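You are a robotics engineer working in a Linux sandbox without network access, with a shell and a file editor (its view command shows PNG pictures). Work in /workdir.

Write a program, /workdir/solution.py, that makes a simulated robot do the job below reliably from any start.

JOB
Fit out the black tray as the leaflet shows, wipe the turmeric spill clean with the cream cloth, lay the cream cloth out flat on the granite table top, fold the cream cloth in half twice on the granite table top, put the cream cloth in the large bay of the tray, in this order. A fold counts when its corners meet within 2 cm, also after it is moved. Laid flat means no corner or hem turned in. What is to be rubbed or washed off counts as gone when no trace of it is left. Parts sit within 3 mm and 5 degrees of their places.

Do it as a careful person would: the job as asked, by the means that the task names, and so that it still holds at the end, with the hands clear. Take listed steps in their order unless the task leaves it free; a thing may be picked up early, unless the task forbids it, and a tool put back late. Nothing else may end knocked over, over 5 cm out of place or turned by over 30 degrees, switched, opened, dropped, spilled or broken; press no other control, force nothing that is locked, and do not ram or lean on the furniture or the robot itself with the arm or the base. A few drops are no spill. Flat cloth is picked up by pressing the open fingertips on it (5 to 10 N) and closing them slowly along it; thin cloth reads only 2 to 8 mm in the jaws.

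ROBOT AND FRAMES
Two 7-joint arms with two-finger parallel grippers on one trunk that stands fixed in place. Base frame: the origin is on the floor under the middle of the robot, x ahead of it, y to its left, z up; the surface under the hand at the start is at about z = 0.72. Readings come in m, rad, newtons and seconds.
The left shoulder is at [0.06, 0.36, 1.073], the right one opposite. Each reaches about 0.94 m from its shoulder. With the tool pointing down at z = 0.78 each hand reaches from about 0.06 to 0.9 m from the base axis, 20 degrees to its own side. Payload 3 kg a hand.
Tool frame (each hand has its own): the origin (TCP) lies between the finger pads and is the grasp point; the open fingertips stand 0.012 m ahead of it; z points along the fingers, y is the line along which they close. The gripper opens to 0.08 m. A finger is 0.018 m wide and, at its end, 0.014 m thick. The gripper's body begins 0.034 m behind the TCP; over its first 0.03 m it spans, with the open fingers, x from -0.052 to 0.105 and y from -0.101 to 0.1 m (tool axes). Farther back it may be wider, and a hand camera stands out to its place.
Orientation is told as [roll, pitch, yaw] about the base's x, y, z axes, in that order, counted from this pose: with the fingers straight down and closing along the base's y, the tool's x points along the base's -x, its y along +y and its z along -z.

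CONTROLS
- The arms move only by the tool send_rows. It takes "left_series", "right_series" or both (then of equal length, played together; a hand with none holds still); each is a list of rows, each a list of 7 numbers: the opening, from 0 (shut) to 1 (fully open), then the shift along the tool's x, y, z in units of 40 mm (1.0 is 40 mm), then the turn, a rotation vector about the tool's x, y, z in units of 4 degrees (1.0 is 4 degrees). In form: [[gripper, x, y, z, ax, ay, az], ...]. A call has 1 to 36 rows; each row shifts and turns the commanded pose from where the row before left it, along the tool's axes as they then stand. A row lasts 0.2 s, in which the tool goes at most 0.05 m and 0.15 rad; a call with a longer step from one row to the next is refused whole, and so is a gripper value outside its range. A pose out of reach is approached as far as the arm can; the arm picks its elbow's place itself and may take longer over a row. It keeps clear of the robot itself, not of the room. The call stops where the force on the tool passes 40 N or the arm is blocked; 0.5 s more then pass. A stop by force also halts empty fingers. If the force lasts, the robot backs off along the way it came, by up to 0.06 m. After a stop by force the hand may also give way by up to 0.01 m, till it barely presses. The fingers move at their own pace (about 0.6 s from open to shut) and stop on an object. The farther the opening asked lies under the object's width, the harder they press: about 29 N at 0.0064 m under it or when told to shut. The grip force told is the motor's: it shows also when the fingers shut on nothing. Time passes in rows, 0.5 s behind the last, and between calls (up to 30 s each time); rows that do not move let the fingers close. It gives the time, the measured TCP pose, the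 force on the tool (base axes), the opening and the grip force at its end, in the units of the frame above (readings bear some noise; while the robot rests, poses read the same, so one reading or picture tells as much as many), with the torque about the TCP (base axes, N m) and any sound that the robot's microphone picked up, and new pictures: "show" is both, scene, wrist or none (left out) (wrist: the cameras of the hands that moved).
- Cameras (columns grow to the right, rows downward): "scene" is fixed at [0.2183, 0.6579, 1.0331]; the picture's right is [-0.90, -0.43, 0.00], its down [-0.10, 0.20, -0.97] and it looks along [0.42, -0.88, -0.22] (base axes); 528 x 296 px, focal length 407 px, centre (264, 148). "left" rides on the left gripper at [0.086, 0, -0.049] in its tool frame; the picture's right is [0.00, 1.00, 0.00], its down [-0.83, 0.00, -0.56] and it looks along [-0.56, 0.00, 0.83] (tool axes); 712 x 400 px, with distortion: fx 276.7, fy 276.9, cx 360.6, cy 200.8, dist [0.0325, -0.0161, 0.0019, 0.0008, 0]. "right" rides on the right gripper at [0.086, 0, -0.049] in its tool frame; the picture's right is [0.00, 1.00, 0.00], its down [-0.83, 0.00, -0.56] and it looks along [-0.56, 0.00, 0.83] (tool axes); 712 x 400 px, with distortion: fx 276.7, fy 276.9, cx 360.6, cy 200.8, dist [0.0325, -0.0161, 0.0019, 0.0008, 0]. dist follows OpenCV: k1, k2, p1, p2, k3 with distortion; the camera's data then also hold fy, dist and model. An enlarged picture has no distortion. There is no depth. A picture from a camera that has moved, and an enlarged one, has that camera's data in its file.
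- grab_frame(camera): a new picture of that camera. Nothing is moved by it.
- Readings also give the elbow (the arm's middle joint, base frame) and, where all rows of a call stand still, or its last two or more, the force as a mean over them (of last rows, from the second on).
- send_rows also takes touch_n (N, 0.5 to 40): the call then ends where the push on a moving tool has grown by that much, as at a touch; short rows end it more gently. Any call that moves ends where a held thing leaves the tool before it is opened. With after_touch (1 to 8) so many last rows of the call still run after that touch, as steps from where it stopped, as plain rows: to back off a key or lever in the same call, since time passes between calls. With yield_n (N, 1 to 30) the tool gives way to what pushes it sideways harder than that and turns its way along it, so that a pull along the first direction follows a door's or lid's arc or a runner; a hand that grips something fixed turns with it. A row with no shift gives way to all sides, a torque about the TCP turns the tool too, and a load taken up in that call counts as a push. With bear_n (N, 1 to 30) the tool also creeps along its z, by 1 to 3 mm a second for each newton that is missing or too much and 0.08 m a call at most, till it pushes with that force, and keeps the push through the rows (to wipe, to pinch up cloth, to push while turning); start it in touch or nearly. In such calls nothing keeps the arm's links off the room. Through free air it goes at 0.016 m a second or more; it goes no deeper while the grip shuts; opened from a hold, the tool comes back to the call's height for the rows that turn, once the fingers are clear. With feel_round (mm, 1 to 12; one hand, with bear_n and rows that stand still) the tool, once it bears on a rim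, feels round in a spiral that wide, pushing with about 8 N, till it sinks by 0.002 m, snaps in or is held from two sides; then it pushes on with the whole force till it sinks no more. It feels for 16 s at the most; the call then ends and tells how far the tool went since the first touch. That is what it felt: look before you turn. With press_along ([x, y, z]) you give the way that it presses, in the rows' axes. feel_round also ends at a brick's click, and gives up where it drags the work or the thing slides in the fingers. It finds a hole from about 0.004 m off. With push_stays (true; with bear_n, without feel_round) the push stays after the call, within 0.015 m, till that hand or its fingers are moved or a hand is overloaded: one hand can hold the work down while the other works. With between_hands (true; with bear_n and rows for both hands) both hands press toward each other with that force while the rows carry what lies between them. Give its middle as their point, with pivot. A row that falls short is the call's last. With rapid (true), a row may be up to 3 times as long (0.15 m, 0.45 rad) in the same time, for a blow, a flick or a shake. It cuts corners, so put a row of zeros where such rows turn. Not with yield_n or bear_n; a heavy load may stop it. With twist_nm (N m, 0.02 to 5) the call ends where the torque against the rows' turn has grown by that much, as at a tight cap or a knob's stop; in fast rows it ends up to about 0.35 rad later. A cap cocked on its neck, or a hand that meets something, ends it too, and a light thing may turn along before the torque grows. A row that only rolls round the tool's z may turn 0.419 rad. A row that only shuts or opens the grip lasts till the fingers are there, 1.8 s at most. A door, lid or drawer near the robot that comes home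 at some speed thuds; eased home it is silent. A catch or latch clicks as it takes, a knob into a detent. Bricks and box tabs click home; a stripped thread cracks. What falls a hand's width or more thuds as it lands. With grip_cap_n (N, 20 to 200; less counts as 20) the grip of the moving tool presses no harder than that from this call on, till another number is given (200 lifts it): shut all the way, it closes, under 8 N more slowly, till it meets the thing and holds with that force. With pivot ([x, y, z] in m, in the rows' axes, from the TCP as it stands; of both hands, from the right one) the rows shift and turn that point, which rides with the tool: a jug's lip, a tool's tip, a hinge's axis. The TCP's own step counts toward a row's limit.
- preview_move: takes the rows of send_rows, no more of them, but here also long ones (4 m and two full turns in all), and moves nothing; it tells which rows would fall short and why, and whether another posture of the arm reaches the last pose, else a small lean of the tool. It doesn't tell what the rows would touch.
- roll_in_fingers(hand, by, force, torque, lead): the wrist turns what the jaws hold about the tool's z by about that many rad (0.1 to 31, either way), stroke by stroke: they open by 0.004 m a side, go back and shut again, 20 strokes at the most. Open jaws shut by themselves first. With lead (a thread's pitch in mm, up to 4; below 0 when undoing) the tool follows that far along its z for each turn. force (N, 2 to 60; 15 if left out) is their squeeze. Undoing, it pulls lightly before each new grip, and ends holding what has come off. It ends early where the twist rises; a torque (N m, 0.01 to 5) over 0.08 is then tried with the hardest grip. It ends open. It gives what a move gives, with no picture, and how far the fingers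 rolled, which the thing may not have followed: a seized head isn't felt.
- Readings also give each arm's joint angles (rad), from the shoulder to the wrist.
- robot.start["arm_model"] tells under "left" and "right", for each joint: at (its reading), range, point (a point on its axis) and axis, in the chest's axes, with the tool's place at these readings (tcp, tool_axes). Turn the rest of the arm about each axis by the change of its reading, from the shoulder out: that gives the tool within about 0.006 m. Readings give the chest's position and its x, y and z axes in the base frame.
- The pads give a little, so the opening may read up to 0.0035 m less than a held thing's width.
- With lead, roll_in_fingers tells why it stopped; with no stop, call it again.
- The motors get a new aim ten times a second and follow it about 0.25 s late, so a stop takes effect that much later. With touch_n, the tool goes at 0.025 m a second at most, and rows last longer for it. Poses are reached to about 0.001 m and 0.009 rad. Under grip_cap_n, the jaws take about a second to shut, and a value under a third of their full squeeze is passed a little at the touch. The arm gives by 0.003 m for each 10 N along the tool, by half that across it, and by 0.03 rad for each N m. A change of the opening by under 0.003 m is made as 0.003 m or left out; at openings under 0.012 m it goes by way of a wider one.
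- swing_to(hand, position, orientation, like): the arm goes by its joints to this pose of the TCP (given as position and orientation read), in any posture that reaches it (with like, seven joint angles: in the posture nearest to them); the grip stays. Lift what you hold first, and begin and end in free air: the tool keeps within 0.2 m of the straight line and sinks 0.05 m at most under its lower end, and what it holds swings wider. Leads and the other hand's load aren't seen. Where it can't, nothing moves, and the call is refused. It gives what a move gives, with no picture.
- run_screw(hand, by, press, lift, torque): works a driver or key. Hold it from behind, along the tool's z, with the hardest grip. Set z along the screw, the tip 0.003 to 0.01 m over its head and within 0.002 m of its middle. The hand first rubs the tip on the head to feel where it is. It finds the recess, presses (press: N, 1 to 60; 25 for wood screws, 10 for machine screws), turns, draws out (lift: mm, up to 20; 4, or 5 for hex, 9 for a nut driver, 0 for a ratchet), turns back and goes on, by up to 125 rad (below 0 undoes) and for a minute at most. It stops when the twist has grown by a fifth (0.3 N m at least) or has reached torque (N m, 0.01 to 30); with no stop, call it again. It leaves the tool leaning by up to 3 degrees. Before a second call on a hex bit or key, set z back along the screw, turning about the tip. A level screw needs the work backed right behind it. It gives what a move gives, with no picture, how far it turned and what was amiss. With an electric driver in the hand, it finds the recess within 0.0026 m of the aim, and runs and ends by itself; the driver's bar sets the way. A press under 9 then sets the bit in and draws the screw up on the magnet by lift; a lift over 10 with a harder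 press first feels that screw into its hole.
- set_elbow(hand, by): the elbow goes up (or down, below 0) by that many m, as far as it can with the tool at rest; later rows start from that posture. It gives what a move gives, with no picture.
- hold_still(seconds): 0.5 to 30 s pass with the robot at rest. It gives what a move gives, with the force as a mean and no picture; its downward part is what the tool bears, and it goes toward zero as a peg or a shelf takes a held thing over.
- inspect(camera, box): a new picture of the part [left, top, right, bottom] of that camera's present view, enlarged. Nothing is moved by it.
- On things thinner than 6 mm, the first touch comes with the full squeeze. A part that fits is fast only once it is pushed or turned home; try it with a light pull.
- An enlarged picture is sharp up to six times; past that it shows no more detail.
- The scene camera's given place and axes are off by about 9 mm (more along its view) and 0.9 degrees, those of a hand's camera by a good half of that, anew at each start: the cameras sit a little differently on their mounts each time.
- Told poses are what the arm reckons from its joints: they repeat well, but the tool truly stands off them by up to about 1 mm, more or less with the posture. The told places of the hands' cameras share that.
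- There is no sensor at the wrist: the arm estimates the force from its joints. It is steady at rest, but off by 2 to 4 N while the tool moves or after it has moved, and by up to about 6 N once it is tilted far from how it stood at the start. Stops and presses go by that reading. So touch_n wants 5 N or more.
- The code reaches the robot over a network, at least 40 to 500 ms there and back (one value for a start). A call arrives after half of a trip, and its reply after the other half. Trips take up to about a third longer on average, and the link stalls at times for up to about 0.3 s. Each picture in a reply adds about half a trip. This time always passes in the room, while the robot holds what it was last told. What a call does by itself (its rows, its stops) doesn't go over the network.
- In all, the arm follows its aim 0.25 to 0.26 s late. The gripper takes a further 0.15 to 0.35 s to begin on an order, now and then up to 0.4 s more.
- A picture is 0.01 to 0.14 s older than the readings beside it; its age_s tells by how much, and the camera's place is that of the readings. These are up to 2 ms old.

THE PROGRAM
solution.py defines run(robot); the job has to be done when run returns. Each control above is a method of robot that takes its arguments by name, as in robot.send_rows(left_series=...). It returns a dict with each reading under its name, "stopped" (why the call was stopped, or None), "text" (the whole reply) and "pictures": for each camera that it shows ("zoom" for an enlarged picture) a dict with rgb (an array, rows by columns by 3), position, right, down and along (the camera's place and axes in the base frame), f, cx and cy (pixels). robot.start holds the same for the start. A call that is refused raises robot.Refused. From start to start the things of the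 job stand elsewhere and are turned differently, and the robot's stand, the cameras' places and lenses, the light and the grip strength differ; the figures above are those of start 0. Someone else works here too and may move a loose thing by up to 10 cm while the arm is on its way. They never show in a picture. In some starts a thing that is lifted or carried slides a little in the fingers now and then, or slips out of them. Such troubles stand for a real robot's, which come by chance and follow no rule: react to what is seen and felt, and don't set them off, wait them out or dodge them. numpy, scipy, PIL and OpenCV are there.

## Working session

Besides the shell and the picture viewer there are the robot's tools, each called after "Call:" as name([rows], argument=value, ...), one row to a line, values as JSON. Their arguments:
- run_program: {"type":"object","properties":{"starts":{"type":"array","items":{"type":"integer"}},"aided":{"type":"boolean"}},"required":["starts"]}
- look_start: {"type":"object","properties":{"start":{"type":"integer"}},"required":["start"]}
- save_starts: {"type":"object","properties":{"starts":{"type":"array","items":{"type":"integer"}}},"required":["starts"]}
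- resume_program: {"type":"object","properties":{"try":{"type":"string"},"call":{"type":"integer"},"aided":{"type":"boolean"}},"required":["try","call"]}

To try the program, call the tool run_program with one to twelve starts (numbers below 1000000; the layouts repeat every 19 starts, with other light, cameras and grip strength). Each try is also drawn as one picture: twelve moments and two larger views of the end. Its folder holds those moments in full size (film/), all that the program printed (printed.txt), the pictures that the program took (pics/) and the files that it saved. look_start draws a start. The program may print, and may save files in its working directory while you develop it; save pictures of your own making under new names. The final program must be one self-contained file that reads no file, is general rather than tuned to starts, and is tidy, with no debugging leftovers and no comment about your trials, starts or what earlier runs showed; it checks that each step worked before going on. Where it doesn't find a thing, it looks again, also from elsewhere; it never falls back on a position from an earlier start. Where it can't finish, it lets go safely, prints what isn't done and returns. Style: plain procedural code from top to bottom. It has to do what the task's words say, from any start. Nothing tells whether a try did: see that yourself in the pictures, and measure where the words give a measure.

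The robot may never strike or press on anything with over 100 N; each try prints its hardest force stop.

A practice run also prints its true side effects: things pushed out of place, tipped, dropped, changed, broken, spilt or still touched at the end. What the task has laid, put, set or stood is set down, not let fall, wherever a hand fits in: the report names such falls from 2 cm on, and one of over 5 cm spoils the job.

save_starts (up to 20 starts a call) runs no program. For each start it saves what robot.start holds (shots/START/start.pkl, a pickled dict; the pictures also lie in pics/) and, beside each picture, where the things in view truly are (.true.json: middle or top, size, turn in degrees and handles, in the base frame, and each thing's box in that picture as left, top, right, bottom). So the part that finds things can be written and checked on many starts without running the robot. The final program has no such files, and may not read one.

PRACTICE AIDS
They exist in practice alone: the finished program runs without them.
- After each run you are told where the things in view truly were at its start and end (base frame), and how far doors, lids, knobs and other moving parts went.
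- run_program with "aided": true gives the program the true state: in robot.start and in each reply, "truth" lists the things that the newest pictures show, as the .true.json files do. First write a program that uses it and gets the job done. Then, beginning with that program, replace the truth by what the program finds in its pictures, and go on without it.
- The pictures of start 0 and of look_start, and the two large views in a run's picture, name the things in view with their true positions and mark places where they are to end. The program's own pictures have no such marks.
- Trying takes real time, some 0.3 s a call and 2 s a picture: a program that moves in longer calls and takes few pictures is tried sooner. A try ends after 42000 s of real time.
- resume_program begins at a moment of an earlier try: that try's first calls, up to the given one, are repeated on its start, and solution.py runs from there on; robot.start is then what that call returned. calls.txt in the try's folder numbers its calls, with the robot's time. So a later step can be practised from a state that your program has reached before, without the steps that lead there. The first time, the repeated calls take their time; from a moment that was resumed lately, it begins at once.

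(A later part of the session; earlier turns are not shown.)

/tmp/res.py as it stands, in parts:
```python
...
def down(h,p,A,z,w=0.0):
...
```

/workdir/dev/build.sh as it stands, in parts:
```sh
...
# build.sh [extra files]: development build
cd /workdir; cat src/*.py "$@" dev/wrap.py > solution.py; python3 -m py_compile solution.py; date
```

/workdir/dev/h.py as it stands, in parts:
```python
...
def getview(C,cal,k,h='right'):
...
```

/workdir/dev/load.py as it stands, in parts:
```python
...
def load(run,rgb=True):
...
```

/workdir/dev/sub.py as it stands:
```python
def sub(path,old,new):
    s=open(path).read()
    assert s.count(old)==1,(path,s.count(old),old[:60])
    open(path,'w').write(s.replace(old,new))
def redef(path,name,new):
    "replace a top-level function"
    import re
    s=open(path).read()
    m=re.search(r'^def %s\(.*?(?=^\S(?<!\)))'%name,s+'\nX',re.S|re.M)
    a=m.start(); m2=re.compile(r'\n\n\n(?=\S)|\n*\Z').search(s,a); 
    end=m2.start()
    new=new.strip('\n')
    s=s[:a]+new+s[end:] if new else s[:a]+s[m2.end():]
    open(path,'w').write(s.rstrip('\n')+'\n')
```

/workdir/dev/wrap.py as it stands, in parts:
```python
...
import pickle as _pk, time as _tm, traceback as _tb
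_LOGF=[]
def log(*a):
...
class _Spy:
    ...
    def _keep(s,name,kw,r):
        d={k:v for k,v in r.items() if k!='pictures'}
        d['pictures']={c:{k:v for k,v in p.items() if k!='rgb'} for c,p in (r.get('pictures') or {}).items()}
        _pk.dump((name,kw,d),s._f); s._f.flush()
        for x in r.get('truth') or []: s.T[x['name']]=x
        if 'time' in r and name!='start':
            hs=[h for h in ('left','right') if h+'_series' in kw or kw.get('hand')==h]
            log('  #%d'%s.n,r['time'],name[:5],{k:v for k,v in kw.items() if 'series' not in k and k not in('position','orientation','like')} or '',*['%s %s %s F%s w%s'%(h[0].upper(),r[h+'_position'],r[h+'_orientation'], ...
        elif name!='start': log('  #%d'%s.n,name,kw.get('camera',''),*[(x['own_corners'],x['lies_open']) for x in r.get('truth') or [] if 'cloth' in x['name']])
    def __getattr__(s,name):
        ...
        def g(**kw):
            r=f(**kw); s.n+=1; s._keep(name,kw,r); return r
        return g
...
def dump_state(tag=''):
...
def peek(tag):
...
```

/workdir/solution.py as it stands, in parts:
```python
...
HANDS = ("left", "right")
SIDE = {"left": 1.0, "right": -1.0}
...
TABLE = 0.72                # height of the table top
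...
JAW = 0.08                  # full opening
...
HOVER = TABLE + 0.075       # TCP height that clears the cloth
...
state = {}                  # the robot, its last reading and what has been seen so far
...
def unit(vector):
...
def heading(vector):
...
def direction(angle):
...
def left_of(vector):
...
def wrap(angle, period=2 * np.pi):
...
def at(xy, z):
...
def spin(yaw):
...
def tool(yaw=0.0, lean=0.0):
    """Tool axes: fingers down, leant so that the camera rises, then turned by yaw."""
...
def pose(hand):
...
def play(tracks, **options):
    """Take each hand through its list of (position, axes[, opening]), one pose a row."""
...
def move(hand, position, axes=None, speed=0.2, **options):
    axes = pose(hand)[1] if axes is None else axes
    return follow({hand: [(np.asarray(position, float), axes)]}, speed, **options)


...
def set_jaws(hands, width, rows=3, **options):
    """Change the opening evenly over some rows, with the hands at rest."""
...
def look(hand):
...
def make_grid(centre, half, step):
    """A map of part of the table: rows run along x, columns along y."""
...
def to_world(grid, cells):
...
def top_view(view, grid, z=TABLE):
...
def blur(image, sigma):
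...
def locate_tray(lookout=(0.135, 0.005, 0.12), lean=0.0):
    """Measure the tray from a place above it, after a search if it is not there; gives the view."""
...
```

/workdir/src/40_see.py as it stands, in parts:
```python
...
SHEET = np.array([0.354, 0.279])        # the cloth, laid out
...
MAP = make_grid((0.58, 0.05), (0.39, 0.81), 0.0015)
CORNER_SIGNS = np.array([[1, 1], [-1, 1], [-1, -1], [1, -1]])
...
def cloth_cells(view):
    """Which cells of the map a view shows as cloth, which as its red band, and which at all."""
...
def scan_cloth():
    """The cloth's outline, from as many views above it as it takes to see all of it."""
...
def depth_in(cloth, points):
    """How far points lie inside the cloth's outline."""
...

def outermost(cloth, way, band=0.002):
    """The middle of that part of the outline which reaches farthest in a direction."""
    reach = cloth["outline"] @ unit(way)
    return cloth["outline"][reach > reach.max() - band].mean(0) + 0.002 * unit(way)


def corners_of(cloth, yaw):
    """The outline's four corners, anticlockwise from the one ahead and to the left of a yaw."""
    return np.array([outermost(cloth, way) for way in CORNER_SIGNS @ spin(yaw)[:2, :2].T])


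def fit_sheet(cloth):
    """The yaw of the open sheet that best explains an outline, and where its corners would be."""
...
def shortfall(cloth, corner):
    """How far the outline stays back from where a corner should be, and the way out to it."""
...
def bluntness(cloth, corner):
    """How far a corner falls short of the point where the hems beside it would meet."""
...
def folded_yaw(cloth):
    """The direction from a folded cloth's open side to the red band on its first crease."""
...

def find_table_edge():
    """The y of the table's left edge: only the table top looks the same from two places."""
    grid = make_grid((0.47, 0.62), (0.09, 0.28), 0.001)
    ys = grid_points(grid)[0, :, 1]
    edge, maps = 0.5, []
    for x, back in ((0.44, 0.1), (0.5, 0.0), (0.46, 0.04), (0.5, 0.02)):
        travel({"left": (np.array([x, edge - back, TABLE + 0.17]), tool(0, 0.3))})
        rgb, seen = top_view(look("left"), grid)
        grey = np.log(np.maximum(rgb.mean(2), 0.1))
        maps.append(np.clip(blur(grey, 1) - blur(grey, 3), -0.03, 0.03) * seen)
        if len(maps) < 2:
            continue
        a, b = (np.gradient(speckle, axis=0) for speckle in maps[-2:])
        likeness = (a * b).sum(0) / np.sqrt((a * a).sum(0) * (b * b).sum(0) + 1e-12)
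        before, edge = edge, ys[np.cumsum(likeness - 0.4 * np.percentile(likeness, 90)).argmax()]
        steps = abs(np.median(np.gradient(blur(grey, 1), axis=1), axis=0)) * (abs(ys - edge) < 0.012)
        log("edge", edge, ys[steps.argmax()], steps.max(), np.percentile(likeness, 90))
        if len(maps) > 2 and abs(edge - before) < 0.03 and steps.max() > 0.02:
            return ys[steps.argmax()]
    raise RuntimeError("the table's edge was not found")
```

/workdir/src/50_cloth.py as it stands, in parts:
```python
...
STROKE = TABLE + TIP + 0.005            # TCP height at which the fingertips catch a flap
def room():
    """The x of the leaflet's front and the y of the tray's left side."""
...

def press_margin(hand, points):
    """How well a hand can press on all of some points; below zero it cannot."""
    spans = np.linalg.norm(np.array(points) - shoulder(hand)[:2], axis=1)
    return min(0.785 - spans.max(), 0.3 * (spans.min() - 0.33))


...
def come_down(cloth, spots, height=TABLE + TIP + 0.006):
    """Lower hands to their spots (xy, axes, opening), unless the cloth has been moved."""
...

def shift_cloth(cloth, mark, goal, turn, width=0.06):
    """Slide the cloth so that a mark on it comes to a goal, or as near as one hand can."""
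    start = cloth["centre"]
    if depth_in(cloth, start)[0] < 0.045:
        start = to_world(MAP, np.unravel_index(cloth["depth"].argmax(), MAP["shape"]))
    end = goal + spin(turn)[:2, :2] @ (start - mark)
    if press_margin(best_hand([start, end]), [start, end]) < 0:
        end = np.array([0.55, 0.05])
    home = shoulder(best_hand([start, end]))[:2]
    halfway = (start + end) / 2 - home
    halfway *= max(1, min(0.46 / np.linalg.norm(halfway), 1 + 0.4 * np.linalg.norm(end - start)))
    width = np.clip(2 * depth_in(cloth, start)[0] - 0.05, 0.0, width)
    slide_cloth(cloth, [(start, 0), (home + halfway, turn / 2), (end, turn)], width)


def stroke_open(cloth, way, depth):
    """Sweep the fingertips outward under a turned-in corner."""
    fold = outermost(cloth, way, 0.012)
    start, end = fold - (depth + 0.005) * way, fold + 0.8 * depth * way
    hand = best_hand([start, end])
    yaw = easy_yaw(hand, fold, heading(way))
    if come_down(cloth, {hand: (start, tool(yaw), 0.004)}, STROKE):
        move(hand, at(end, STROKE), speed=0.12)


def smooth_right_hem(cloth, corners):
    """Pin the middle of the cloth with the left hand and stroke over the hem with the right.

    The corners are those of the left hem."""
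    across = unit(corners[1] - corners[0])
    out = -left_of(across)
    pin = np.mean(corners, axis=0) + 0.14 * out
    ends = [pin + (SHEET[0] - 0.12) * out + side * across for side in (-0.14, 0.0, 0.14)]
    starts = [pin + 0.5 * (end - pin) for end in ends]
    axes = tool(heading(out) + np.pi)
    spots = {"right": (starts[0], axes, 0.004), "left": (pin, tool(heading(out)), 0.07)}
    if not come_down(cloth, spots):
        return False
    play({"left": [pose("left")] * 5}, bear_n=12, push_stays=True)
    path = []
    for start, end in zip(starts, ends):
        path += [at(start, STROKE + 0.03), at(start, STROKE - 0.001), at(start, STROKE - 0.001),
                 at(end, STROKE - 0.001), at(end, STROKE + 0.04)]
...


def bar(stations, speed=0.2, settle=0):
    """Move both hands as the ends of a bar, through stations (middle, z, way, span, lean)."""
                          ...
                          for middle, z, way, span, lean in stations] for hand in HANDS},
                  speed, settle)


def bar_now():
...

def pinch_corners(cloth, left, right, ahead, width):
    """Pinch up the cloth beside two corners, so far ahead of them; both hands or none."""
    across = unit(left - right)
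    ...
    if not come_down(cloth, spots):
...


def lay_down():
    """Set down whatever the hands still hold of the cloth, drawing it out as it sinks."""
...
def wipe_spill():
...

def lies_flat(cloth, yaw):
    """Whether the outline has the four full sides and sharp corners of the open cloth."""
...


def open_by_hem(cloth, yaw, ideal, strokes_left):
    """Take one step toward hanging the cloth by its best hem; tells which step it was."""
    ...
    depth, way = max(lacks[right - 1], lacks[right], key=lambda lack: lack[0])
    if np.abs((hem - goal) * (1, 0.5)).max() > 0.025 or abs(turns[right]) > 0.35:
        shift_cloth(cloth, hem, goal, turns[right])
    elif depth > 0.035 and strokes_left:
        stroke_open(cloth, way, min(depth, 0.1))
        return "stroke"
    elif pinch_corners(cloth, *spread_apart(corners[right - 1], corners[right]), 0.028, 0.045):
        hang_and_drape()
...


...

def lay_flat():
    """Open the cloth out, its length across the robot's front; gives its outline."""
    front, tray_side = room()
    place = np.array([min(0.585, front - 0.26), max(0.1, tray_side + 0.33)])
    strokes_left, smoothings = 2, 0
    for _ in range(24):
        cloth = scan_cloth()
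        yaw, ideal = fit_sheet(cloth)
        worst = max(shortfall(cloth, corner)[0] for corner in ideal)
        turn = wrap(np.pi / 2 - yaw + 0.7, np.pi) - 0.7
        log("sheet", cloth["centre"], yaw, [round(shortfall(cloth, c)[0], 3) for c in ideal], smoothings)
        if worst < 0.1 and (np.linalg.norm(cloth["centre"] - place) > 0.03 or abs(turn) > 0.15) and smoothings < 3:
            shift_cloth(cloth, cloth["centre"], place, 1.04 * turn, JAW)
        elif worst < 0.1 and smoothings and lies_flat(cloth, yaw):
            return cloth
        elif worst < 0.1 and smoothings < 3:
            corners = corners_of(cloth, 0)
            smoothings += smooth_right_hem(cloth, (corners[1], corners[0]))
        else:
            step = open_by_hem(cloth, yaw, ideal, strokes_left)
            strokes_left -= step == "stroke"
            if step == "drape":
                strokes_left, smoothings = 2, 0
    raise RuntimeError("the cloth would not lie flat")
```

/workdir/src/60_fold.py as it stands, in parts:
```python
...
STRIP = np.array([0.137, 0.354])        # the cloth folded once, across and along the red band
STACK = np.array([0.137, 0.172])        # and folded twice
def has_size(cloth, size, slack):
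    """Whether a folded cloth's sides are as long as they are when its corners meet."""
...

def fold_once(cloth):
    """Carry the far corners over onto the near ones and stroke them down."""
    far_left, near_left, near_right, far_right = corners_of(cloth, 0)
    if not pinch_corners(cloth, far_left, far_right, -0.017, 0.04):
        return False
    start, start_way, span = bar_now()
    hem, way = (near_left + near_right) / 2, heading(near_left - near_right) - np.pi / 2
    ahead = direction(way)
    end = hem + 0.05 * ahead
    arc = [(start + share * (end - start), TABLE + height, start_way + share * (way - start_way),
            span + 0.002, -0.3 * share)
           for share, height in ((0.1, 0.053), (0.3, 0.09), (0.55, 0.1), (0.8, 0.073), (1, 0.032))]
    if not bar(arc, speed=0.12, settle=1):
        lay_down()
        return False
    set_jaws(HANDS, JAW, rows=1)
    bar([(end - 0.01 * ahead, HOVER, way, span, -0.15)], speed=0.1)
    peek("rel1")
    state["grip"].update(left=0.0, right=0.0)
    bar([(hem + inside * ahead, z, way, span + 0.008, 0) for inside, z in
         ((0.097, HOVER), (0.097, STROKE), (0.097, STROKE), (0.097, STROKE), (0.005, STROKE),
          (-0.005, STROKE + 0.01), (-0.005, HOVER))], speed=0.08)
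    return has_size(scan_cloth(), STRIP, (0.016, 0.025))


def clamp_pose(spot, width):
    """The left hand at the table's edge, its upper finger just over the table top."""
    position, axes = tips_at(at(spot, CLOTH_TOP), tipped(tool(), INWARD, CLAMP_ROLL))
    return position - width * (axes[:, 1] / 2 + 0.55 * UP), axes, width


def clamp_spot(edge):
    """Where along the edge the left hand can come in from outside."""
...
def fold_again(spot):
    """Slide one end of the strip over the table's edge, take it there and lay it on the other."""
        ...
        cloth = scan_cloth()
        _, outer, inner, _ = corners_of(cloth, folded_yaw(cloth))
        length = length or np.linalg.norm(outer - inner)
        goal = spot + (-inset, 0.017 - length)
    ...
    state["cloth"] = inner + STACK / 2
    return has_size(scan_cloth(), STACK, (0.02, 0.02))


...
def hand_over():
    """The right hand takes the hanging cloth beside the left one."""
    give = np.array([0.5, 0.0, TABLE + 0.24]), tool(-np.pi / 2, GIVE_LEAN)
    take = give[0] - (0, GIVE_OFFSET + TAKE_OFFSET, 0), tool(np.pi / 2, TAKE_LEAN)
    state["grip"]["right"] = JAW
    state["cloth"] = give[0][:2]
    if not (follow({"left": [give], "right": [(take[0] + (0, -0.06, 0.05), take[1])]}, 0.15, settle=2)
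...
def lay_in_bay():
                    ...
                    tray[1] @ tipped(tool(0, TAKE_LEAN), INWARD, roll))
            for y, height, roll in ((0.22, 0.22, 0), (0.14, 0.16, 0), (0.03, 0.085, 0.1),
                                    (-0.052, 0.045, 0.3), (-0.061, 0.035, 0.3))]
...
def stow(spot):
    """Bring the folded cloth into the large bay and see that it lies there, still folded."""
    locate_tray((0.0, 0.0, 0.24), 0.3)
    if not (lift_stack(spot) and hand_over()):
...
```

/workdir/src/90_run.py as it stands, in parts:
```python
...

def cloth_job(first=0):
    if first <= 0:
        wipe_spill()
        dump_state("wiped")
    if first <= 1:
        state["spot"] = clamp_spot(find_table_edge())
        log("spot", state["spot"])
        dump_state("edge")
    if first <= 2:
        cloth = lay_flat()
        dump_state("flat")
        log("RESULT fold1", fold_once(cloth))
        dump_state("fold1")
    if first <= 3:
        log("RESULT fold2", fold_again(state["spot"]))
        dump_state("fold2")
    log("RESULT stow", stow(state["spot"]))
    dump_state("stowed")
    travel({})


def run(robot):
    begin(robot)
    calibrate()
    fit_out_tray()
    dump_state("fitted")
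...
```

View /workdir/view/a.png

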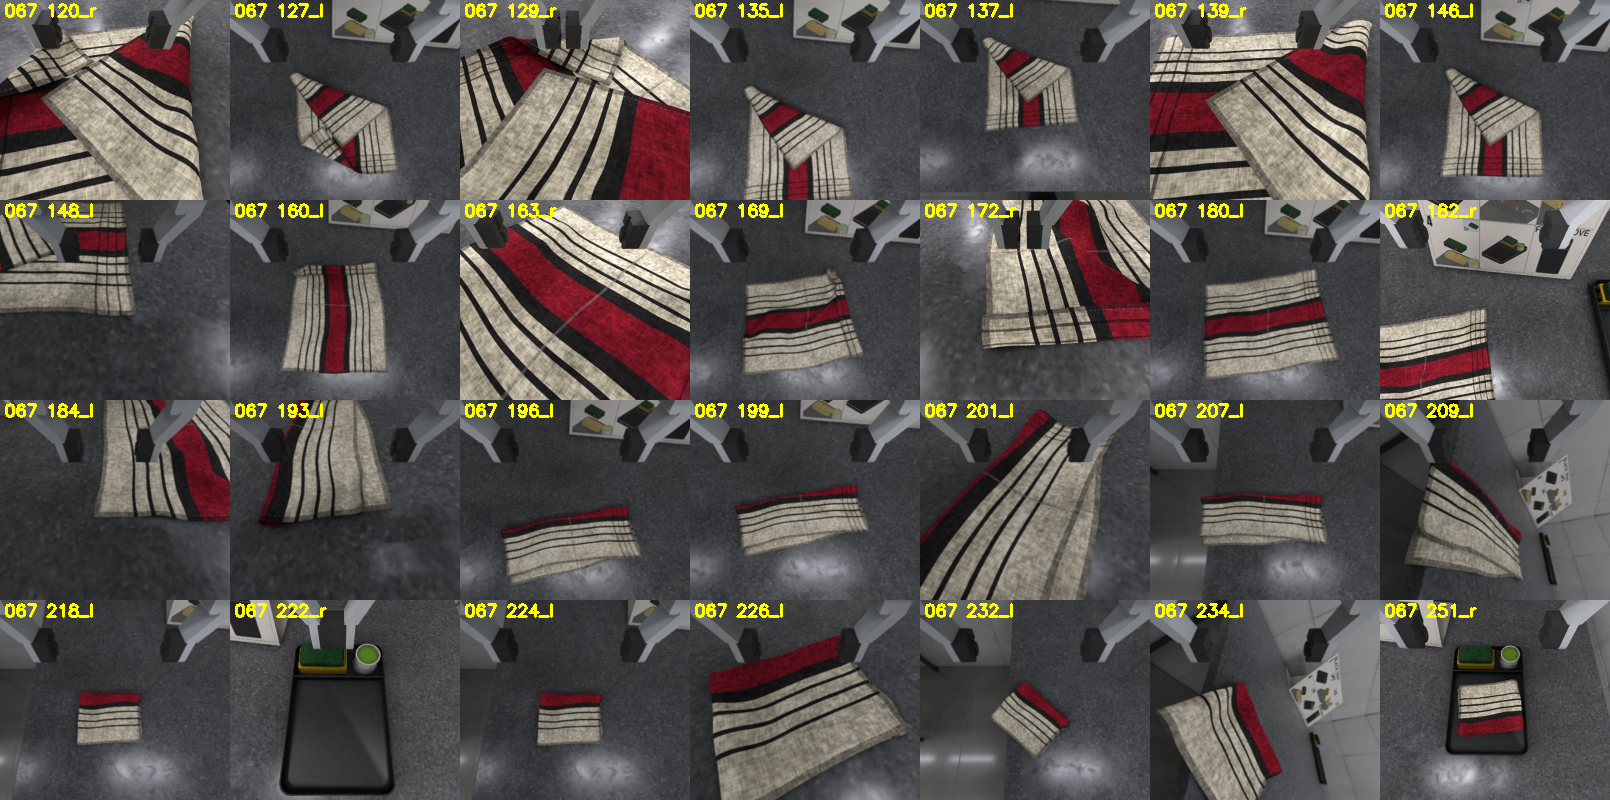

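```bash
cd /workdir && python - <<'E'
import sys; sys.path.insert(0,'dev')
from sub import *
S='src/40_see.py'; C='src/50_cloth.py'; F='src/60_fold.py'
redef(S,'outermost','''
def outermost(points, way, band=0.002):
    """The middle of those points that reach farthest in a direction."""
    reach = points @ unit(way)
    return points[reach > reach.max() - band].mean(0) + 0.002 * unit(way)
''')
sub(S,'outermost(cloth, way) for way in CORNER_SIGNS @ spin(yaw)[:2, :2].T])','''outermost(cloth["outline"], way) for way in CORNER_SIGNS @ spin(yaw)[:2, :2].T])


def spot_corner(hand, corner, way):
    """Where a hand's camera now shows a corner that lay about there and points that way."""
    points = to_world(MAP, np.argwhere(cloth_cells(look(hand))[0]))
    points = points[np.linalg.norm(points - corner, axis=1) < 0.045]
    return outermost(points, way) if len(points) > 50 else corner''')
redef(S,'find_table_edge','''
def find_table_edge():
    """The y of the table's left edge: only the table top looks the same from two places."""
    grid = make_grid((0.47, 0.62), (0.09, 0.28), 0.001)
    edge, speckles = 0.55, []
    for x, back in ((0.44, 0.1), (0.5, 0.03), (0.46, 0.05), (0.5, 0.02)):
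        travel({"left": (np.array([x, edge - back, TABLE + 0.17]), tool(0, 0.3))})
        rgb, seen = top_view(look("left"), grid)
        speckles.append(np.gradient(blur(np.log(rgb.mean(2) + 0.01), 1), axis=0).clip(-0.02, 0.02) * seen)
        if len(speckles) > 1:
            a, b = speckles[-2:]
            likeness = (a * b).sum(0) / np.sqrt((a * a).sum(0) * (b * b).sum(0) + 1e-12)
            best = np.percentile(likeness, 90)
            before, edge = edge, to_world(grid, (0, np.cumsum(likeness - 0.4 * best).argmax() + 1))[1]
            log("edge", edge, best)
            if len(speckles) > 2 and abs(edge - before) < 0.01 and best > 0.25:
                return edge
    raise RuntimeError("the table's edge was not found")
''')
sub(C,'outermost(cloth, way, 0.012)','outermost(cloth["outline"], way, 0.012)')
sub(C,'''        move(hand, at(end, STROKE), speed=0.12)
''','''        move(hand, at(end, STROKE), speed=0.12)
        state["cloth"] = state["cloth"] + 0.5 * depth * way
''')
sub(C,'def pinch_corners(','''def swing_cloth(cloth, goal, turn):
    """Slide and turn the open cloth with both hands, which leaves no ripples in it."""
    span, way = 0.22, -turn / 2
    spots = {hand: (cloth["centre"] + SIDE[hand] * span / 2 * left_of(direction(way)),
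                    tool(way - SIDE[hand] * np.pi / 2), 0.04) for hand in HANDS}
    if (depth_in(cloth, [xy for xy, _, _ in spots.values()]).min() < 0.035
            or min(press_margin(hand, [spots[hand][0]]) for hand in HANDS) < 0):
        shift_cloth(cloth, cloth["centre"], goal, turn)
    elif come_down(cloth, spots):
        play({hand: [pose(hand)] * 5 for hand in HANDS}, bear_n=8)
        bar([(goal, pose("left")[0][2], -way, span, 0)], speed=0.12, bear_n=8)
        state["cloth"] = goal


def pinch_corners(''')
sub(C,'''        bar([(goal, pose("left")[0][2], -way, span, 0)], speed=0.12, bear_n=8)
''','''        bar([(cloth["centre"] + share * (goal - cloth["centre"]), pose("left")[0][2],
              way + share * turn, span, 0) for share in np.arange(1, 7) / 6], speed=0.12, bear_n=8)
''')
sub(C,'def bar(stations, speed=0.2, settle=0):','def bar(stations, speed=0.2, **options):')
sub(C,'''                  speed, settle)
''','''                  speed, **options)
''')
sub(C,'def shift_cloth(cloth, mark, goal, turn, width=0.06):','def shift_cloth(cloth, mark, goal, turn):')
sub(C,'- 0.05, 0.0, width)','- 0.05, 0.0, 0.06)')
redef(C,'lies_flat','''
def flat_hems(cloth):
    """Whether the left hem, and the whole cloth, has sides of full length and sharp corners."""
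    corners = corners_of(cloth, 0)
    sides = np.linalg.norm(corners - np.roll(corners, -1, axis=0), axis=1)
    full = sides > np.tile(SHEET[::-1], 2) - 0.018
    sharp = [sides.min() > 0.15 and bluntness(cloth, corner) < 0.008 for corner in corners]
    log("flat", np.round(1000 * (sides - np.tile(SHEET[::-1], 2))), (sides > 0.15).all() and np.round([1000 * bluntness(cloth, c) for c in corners]), corners.round(3).tolist())
    return full[0] and all(sharp[:2]), all(full) and all(sharp)
''')
sub(C,'''    if np.abs((hem - goal) * (1, 0.5)).max() > 0.025 or abs(turns[right]) > 0.35:
        shift_cloth(cloth, hem, goal, turns[right])
    elif depth > 0.035 and strokes_left:
        stroke_open(cloth, way, min(depth, 0.1))
        return "stroke"
''','''    if depth > 0.035 and strokes_left and has_room(outermost(cloth["outline"], way, 0.012)):
        stroke_open(cloth, way, min(depth + 0.01, 0.1))
        return "stroke"
    if np.abs((hem - goal) * (1, 0.5)).max() > 0.025 or abs(turns[right]) > 0.35:
        shift_cloth(cloth, hem, goal, turns[right])
''')
sub(C,'def press_margin(','''def has_room(point):
    """Whether the hands can work all round a point on the table."""
    front, tray_side = room()
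    return 0.42 < point[0] < front - 0.2 and tray_side + 0.2 < point[1] < 0.4


def press_margin(''')
redef(C,'lay_flat','''
def lay_flat():
    """Open the cloth out, its length across the robot's front; gives its outline."""
    front, tray_side = room()
    place = np.array([min(0.585, front - 0.26), max(0.1, tray_side + 0.33)])
    strokes_left, smoothings = 2, 0
    for _ in range(24):
        cloth = scan_cloth()
        yaw, ideal = fit_sheet(cloth)
        turn = wrap(np.pi / 2 - yaw + 0.7, np.pi) - 0.7     # the hem held last goes to the right
        log("sheet", cloth["centre"], yaw, [round(shortfall(cloth, c)[0], 3) for c in ideal], smoothings)
        if smoothings >= 3 or max(shortfall(cloth, corner)[0] for corner in ideal) > 0.1:
            step = open_by_hem(cloth, yaw, ideal, strokes_left)
            strokes_left -= step == "stroke"
            if step == "drape":
                strokes_left, smoothings = 2, 0
        elif np.abs((cloth["centre"] - place) * (1, 0.6)).max() > 0.025 or abs(turn) > 0.18:
            swing_cloth(cloth, place, turn)
        else:
            left_is_flat, all_is_flat = flat_hems(cloth)
            if smoothings and all_is_flat:
                return cloth
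            smoothings += smooth_right_hem(cloth) if left_is_flat or not smoothings else 3
    raise RuntimeError("the cloth would not lie flat")
''')
sub(C,'''def smooth_right_hem(cloth, corners):
    """Pin the middle of the cloth with the left hand and stroke over the hem with the right.

    The corners are those of the left hem."""
    across = unit(corners[1] - corners[0])
    out = -left_of(across)
    pin = np.mean(corners, axis=0) + 0.14 * out
''','''def smooth_right_hem(cloth):
    """Pin the middle of the cloth with the left hand and stroke over the hem with the right."""
    left_hem = corners_of(cloth, 0)[:2].mean(0)
    out = unit(cloth["centre"] - left_hem)
    across = left_of(out)
    pin = left_hem + 0.14 * out
''')
redef(F,'fold_once','''
def fold_once(cloth):
    """Carry the far corners over onto the near ones and stroke them down."""
    far_left, left, right, far_right = corners_of(cloth, 0)
    if not pinch_corners(cloth, far_left, far_right, -0.017, 0.04):
        return False
    span = bar_now()[2] + 0.002
    rising, falling = ((0.1, 0.053, 0), (0.3, 0.09, -0.05), (0.62, 0.097, -0.12)), ((0.52, 0.071, -0.24), (1, 0.032, -0.3))
    for arc in (rising, falling):
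        if arc is falling:
            left, right = spot_corner("left", left, (-1, 1)), spot_corner("right", right, (-1, -1))
            log("near", left, right)
        start, start_way, _ = bar_now()
        hem, way = (left + right) / 2, heading(left - right) - np.pi / 2
        end = hem + 0.037 * direction(way)
        if not bar([(start + share * (end - start), TABLE + height,
                     start_way + share * (way - start_way), span, lean)
                    for share, height, lean in arc], speed=0.12, settle=1):
            lay_down()
            return False
    set_jaws(HANDS, JAW, rows=1)
    bar([(end - 0.01 * direction(way), HOVER, way, span, -0.15)], speed=0.1)
    peek("rel1")
    state["grip"].update(left=0.0, right=0.0)
    stroke = ([(0.08, HOVER)] + [(0.08, STROKE)] * 3
              + [(-0.012, STROKE), (-0.02, STROKE + 0.01), (-0.02, HOVER)])
    bar([(hem + inside * direction(way), z, way, span + 0.006, 0) for inside, z in stroke], speed=0.08)
    state["cloth"] = hem + STRIP[0] / 2 * direction(way)
    return True
''')
sub(F,'''        _, outer, inner, _ = corners_of(cloth, folded_yaw(cloth))
''','''        if length is None and not has_size(cloth, STRIP, (0.022, 0.03)):
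            return False
        _, outer, inner, _ = corners_of(cloth, folded_yaw(cloth))
''')
sub(F,'''    return has_size(scan_cloth(), STACK, (0.02, 0.02))''','''    return has_size(scan_cloth(), STACK, (0.028, 0.028))''')
sub(F,'np.array([0.5, 0.0, TABLE + 0.24])','np.array([0.5, 0.0, TABLE + 0.22])')
sub(F,'((0.22, 0.22, 0), (0.14','((0.21, 0.205, 0), (0.14')
sub(F,'''    locate_tray((0.0, 0.0, 0.24), 0.3)''','''    state["grip"]["right"] = JAW
    locate_tray((0.0, 0.0, 0.24), 0.3)''')
redef('src/90_run.py','cloth_job','''
def cloth_job(first=0):
    if first <= 0:
        wipe_spill()
        dump_state("wiped")
    if first <= 1:
        state["spot"] = clamp_spot(find_table_edge())
    for _ in range(4):
        if first <= 2:
            cloth = lay_flat()
            dump_state("flat")
            if not fold_once(cloth):
                continue
            dump_state("fold1")
        if first <= 3:
            first = 0
            if not fold_again(state["spot"]):
                continue
            dump_state("fold2")
        first = 0
        log("RESULT stow", stow(state["spot"]))
        break
    dump_state("stowed")
    travel({})
''')
sub('dev/wrap.py','            r=f(**kw);',"            if state['reading'].get('time',0)-s.start.get('time',0)>CAP: raise SystemError('time cap')\n            r=f(**kw);")
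sub('dev/wrap.py','_LOGF=[]','_LOGF=[]; CAP=720')
sub('dev/wrap.py',"if 'cloth' in x['name']])","if 'cloth' in x['name']],*['SPILL' for x in r.get('truth') or [] if 'spill' in x['name']])")
E
cat > /tmp/a.py <<'E'
exec(open('dev/h.py').read())
C=load('067_start38'); S=pickle.load(open('runs/067_start38/state_edge.pkl','rb')); state.update(S)
print([k for k,c in enumerate(C) if any('spill' in x['name'] for x in c[2].get('truth') or [])])
cal={h:(S['mount'][h],S['grey'][h]) for h in HANDS}
ks=iter([k for k in range(84,92) if 'left' in C[k][2]['pictures']])
travel=lambda g:None; look=lambda h:getview(C,cal,next(ks),h)
print(find_table_edge())
E
python /tmp/a.py; dev/build.sh; cat > dev/undef.py <<'E'
import ast,builtins,symtable,sys
src=open('solution.py').read(); t=symtable.symtable(src,'s','exec'); G={s.get_name() for s in t.get_symbols() if s.is_assigned() or s.is_imported() or s.is_namespace()}; used=set()
def w(t):
    for s in t.get_symbols():
        if (s.is_global() or t.get_type()=='module') and s.is_referenced():
            used.add(s.get_name())
            if s.get_name() not in G and not hasattr(builtins,s.get_name()): print('undefined',t.get_name(),s.get_name())
    for c in t.get_children(): w(c)
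w(t); print('unused',G-used)
E
python dev/undef.py
```

```text
[0, 1, 2, 3, 4, 5, 6, 7, 8, 9, 10, 11, 12, 13, 14, 15, 16, 17, 18, 19, 20, 21, 22, 23, 24, 25, 26, 27, 28, 29, 30, 31, 32, 33, 34, 35, 36, 37, 38, 39, 40, 41, 42, 43, 44, 45, 46, 47, 48, 49, 50, 51, 52, 53, 54, 55, 56, 57, 58, 59, 60, 61, 62, 63, 64, 65, 66, 67, 68, 69, 70, 71, 72, 73, 74, 75, 76, 77, 78, 79, 80, 81, 82, 83, 84, 85, 86, 87, 88, 89, 90, 91, 92, 93, 94, 95, 96, 97, 98, 99, 100, 101, 102, 103, 104, 105, 106, 107, 108, 109, 110, 111, 112, 113, 114, 115, 116, 117, 118, 119, 120, 121, 122, 123, 124, 125, 126, 127, 128, 129, 130, 131, 132, 133, 134, 135, 136, 137, 138, 139, 140, 141, 142, 143, 144, 145, 146, 147, 148, 149, 150, 151, 152, 153, 154, 155, 156, 157, 158, 159, 160, 161, 162, 163, 164, 165, 166, 167, 168, 169, 170, 171, 172, 173, 174, 175, 176, 177, 178, 179, 180, 181, 182, 183, 184, 185, 186, 187, 188, 189, 190, 191, 192, 193, 194, 195, 196, 197, 198, 199, 200, 201, 202, 203, 204, 205, 206, 207, 208, 209, 210, 211, 212, 213]
edge 0.53 0.84698987
edge 0.53 0.8561801
0.53
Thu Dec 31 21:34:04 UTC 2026
unused set()
```

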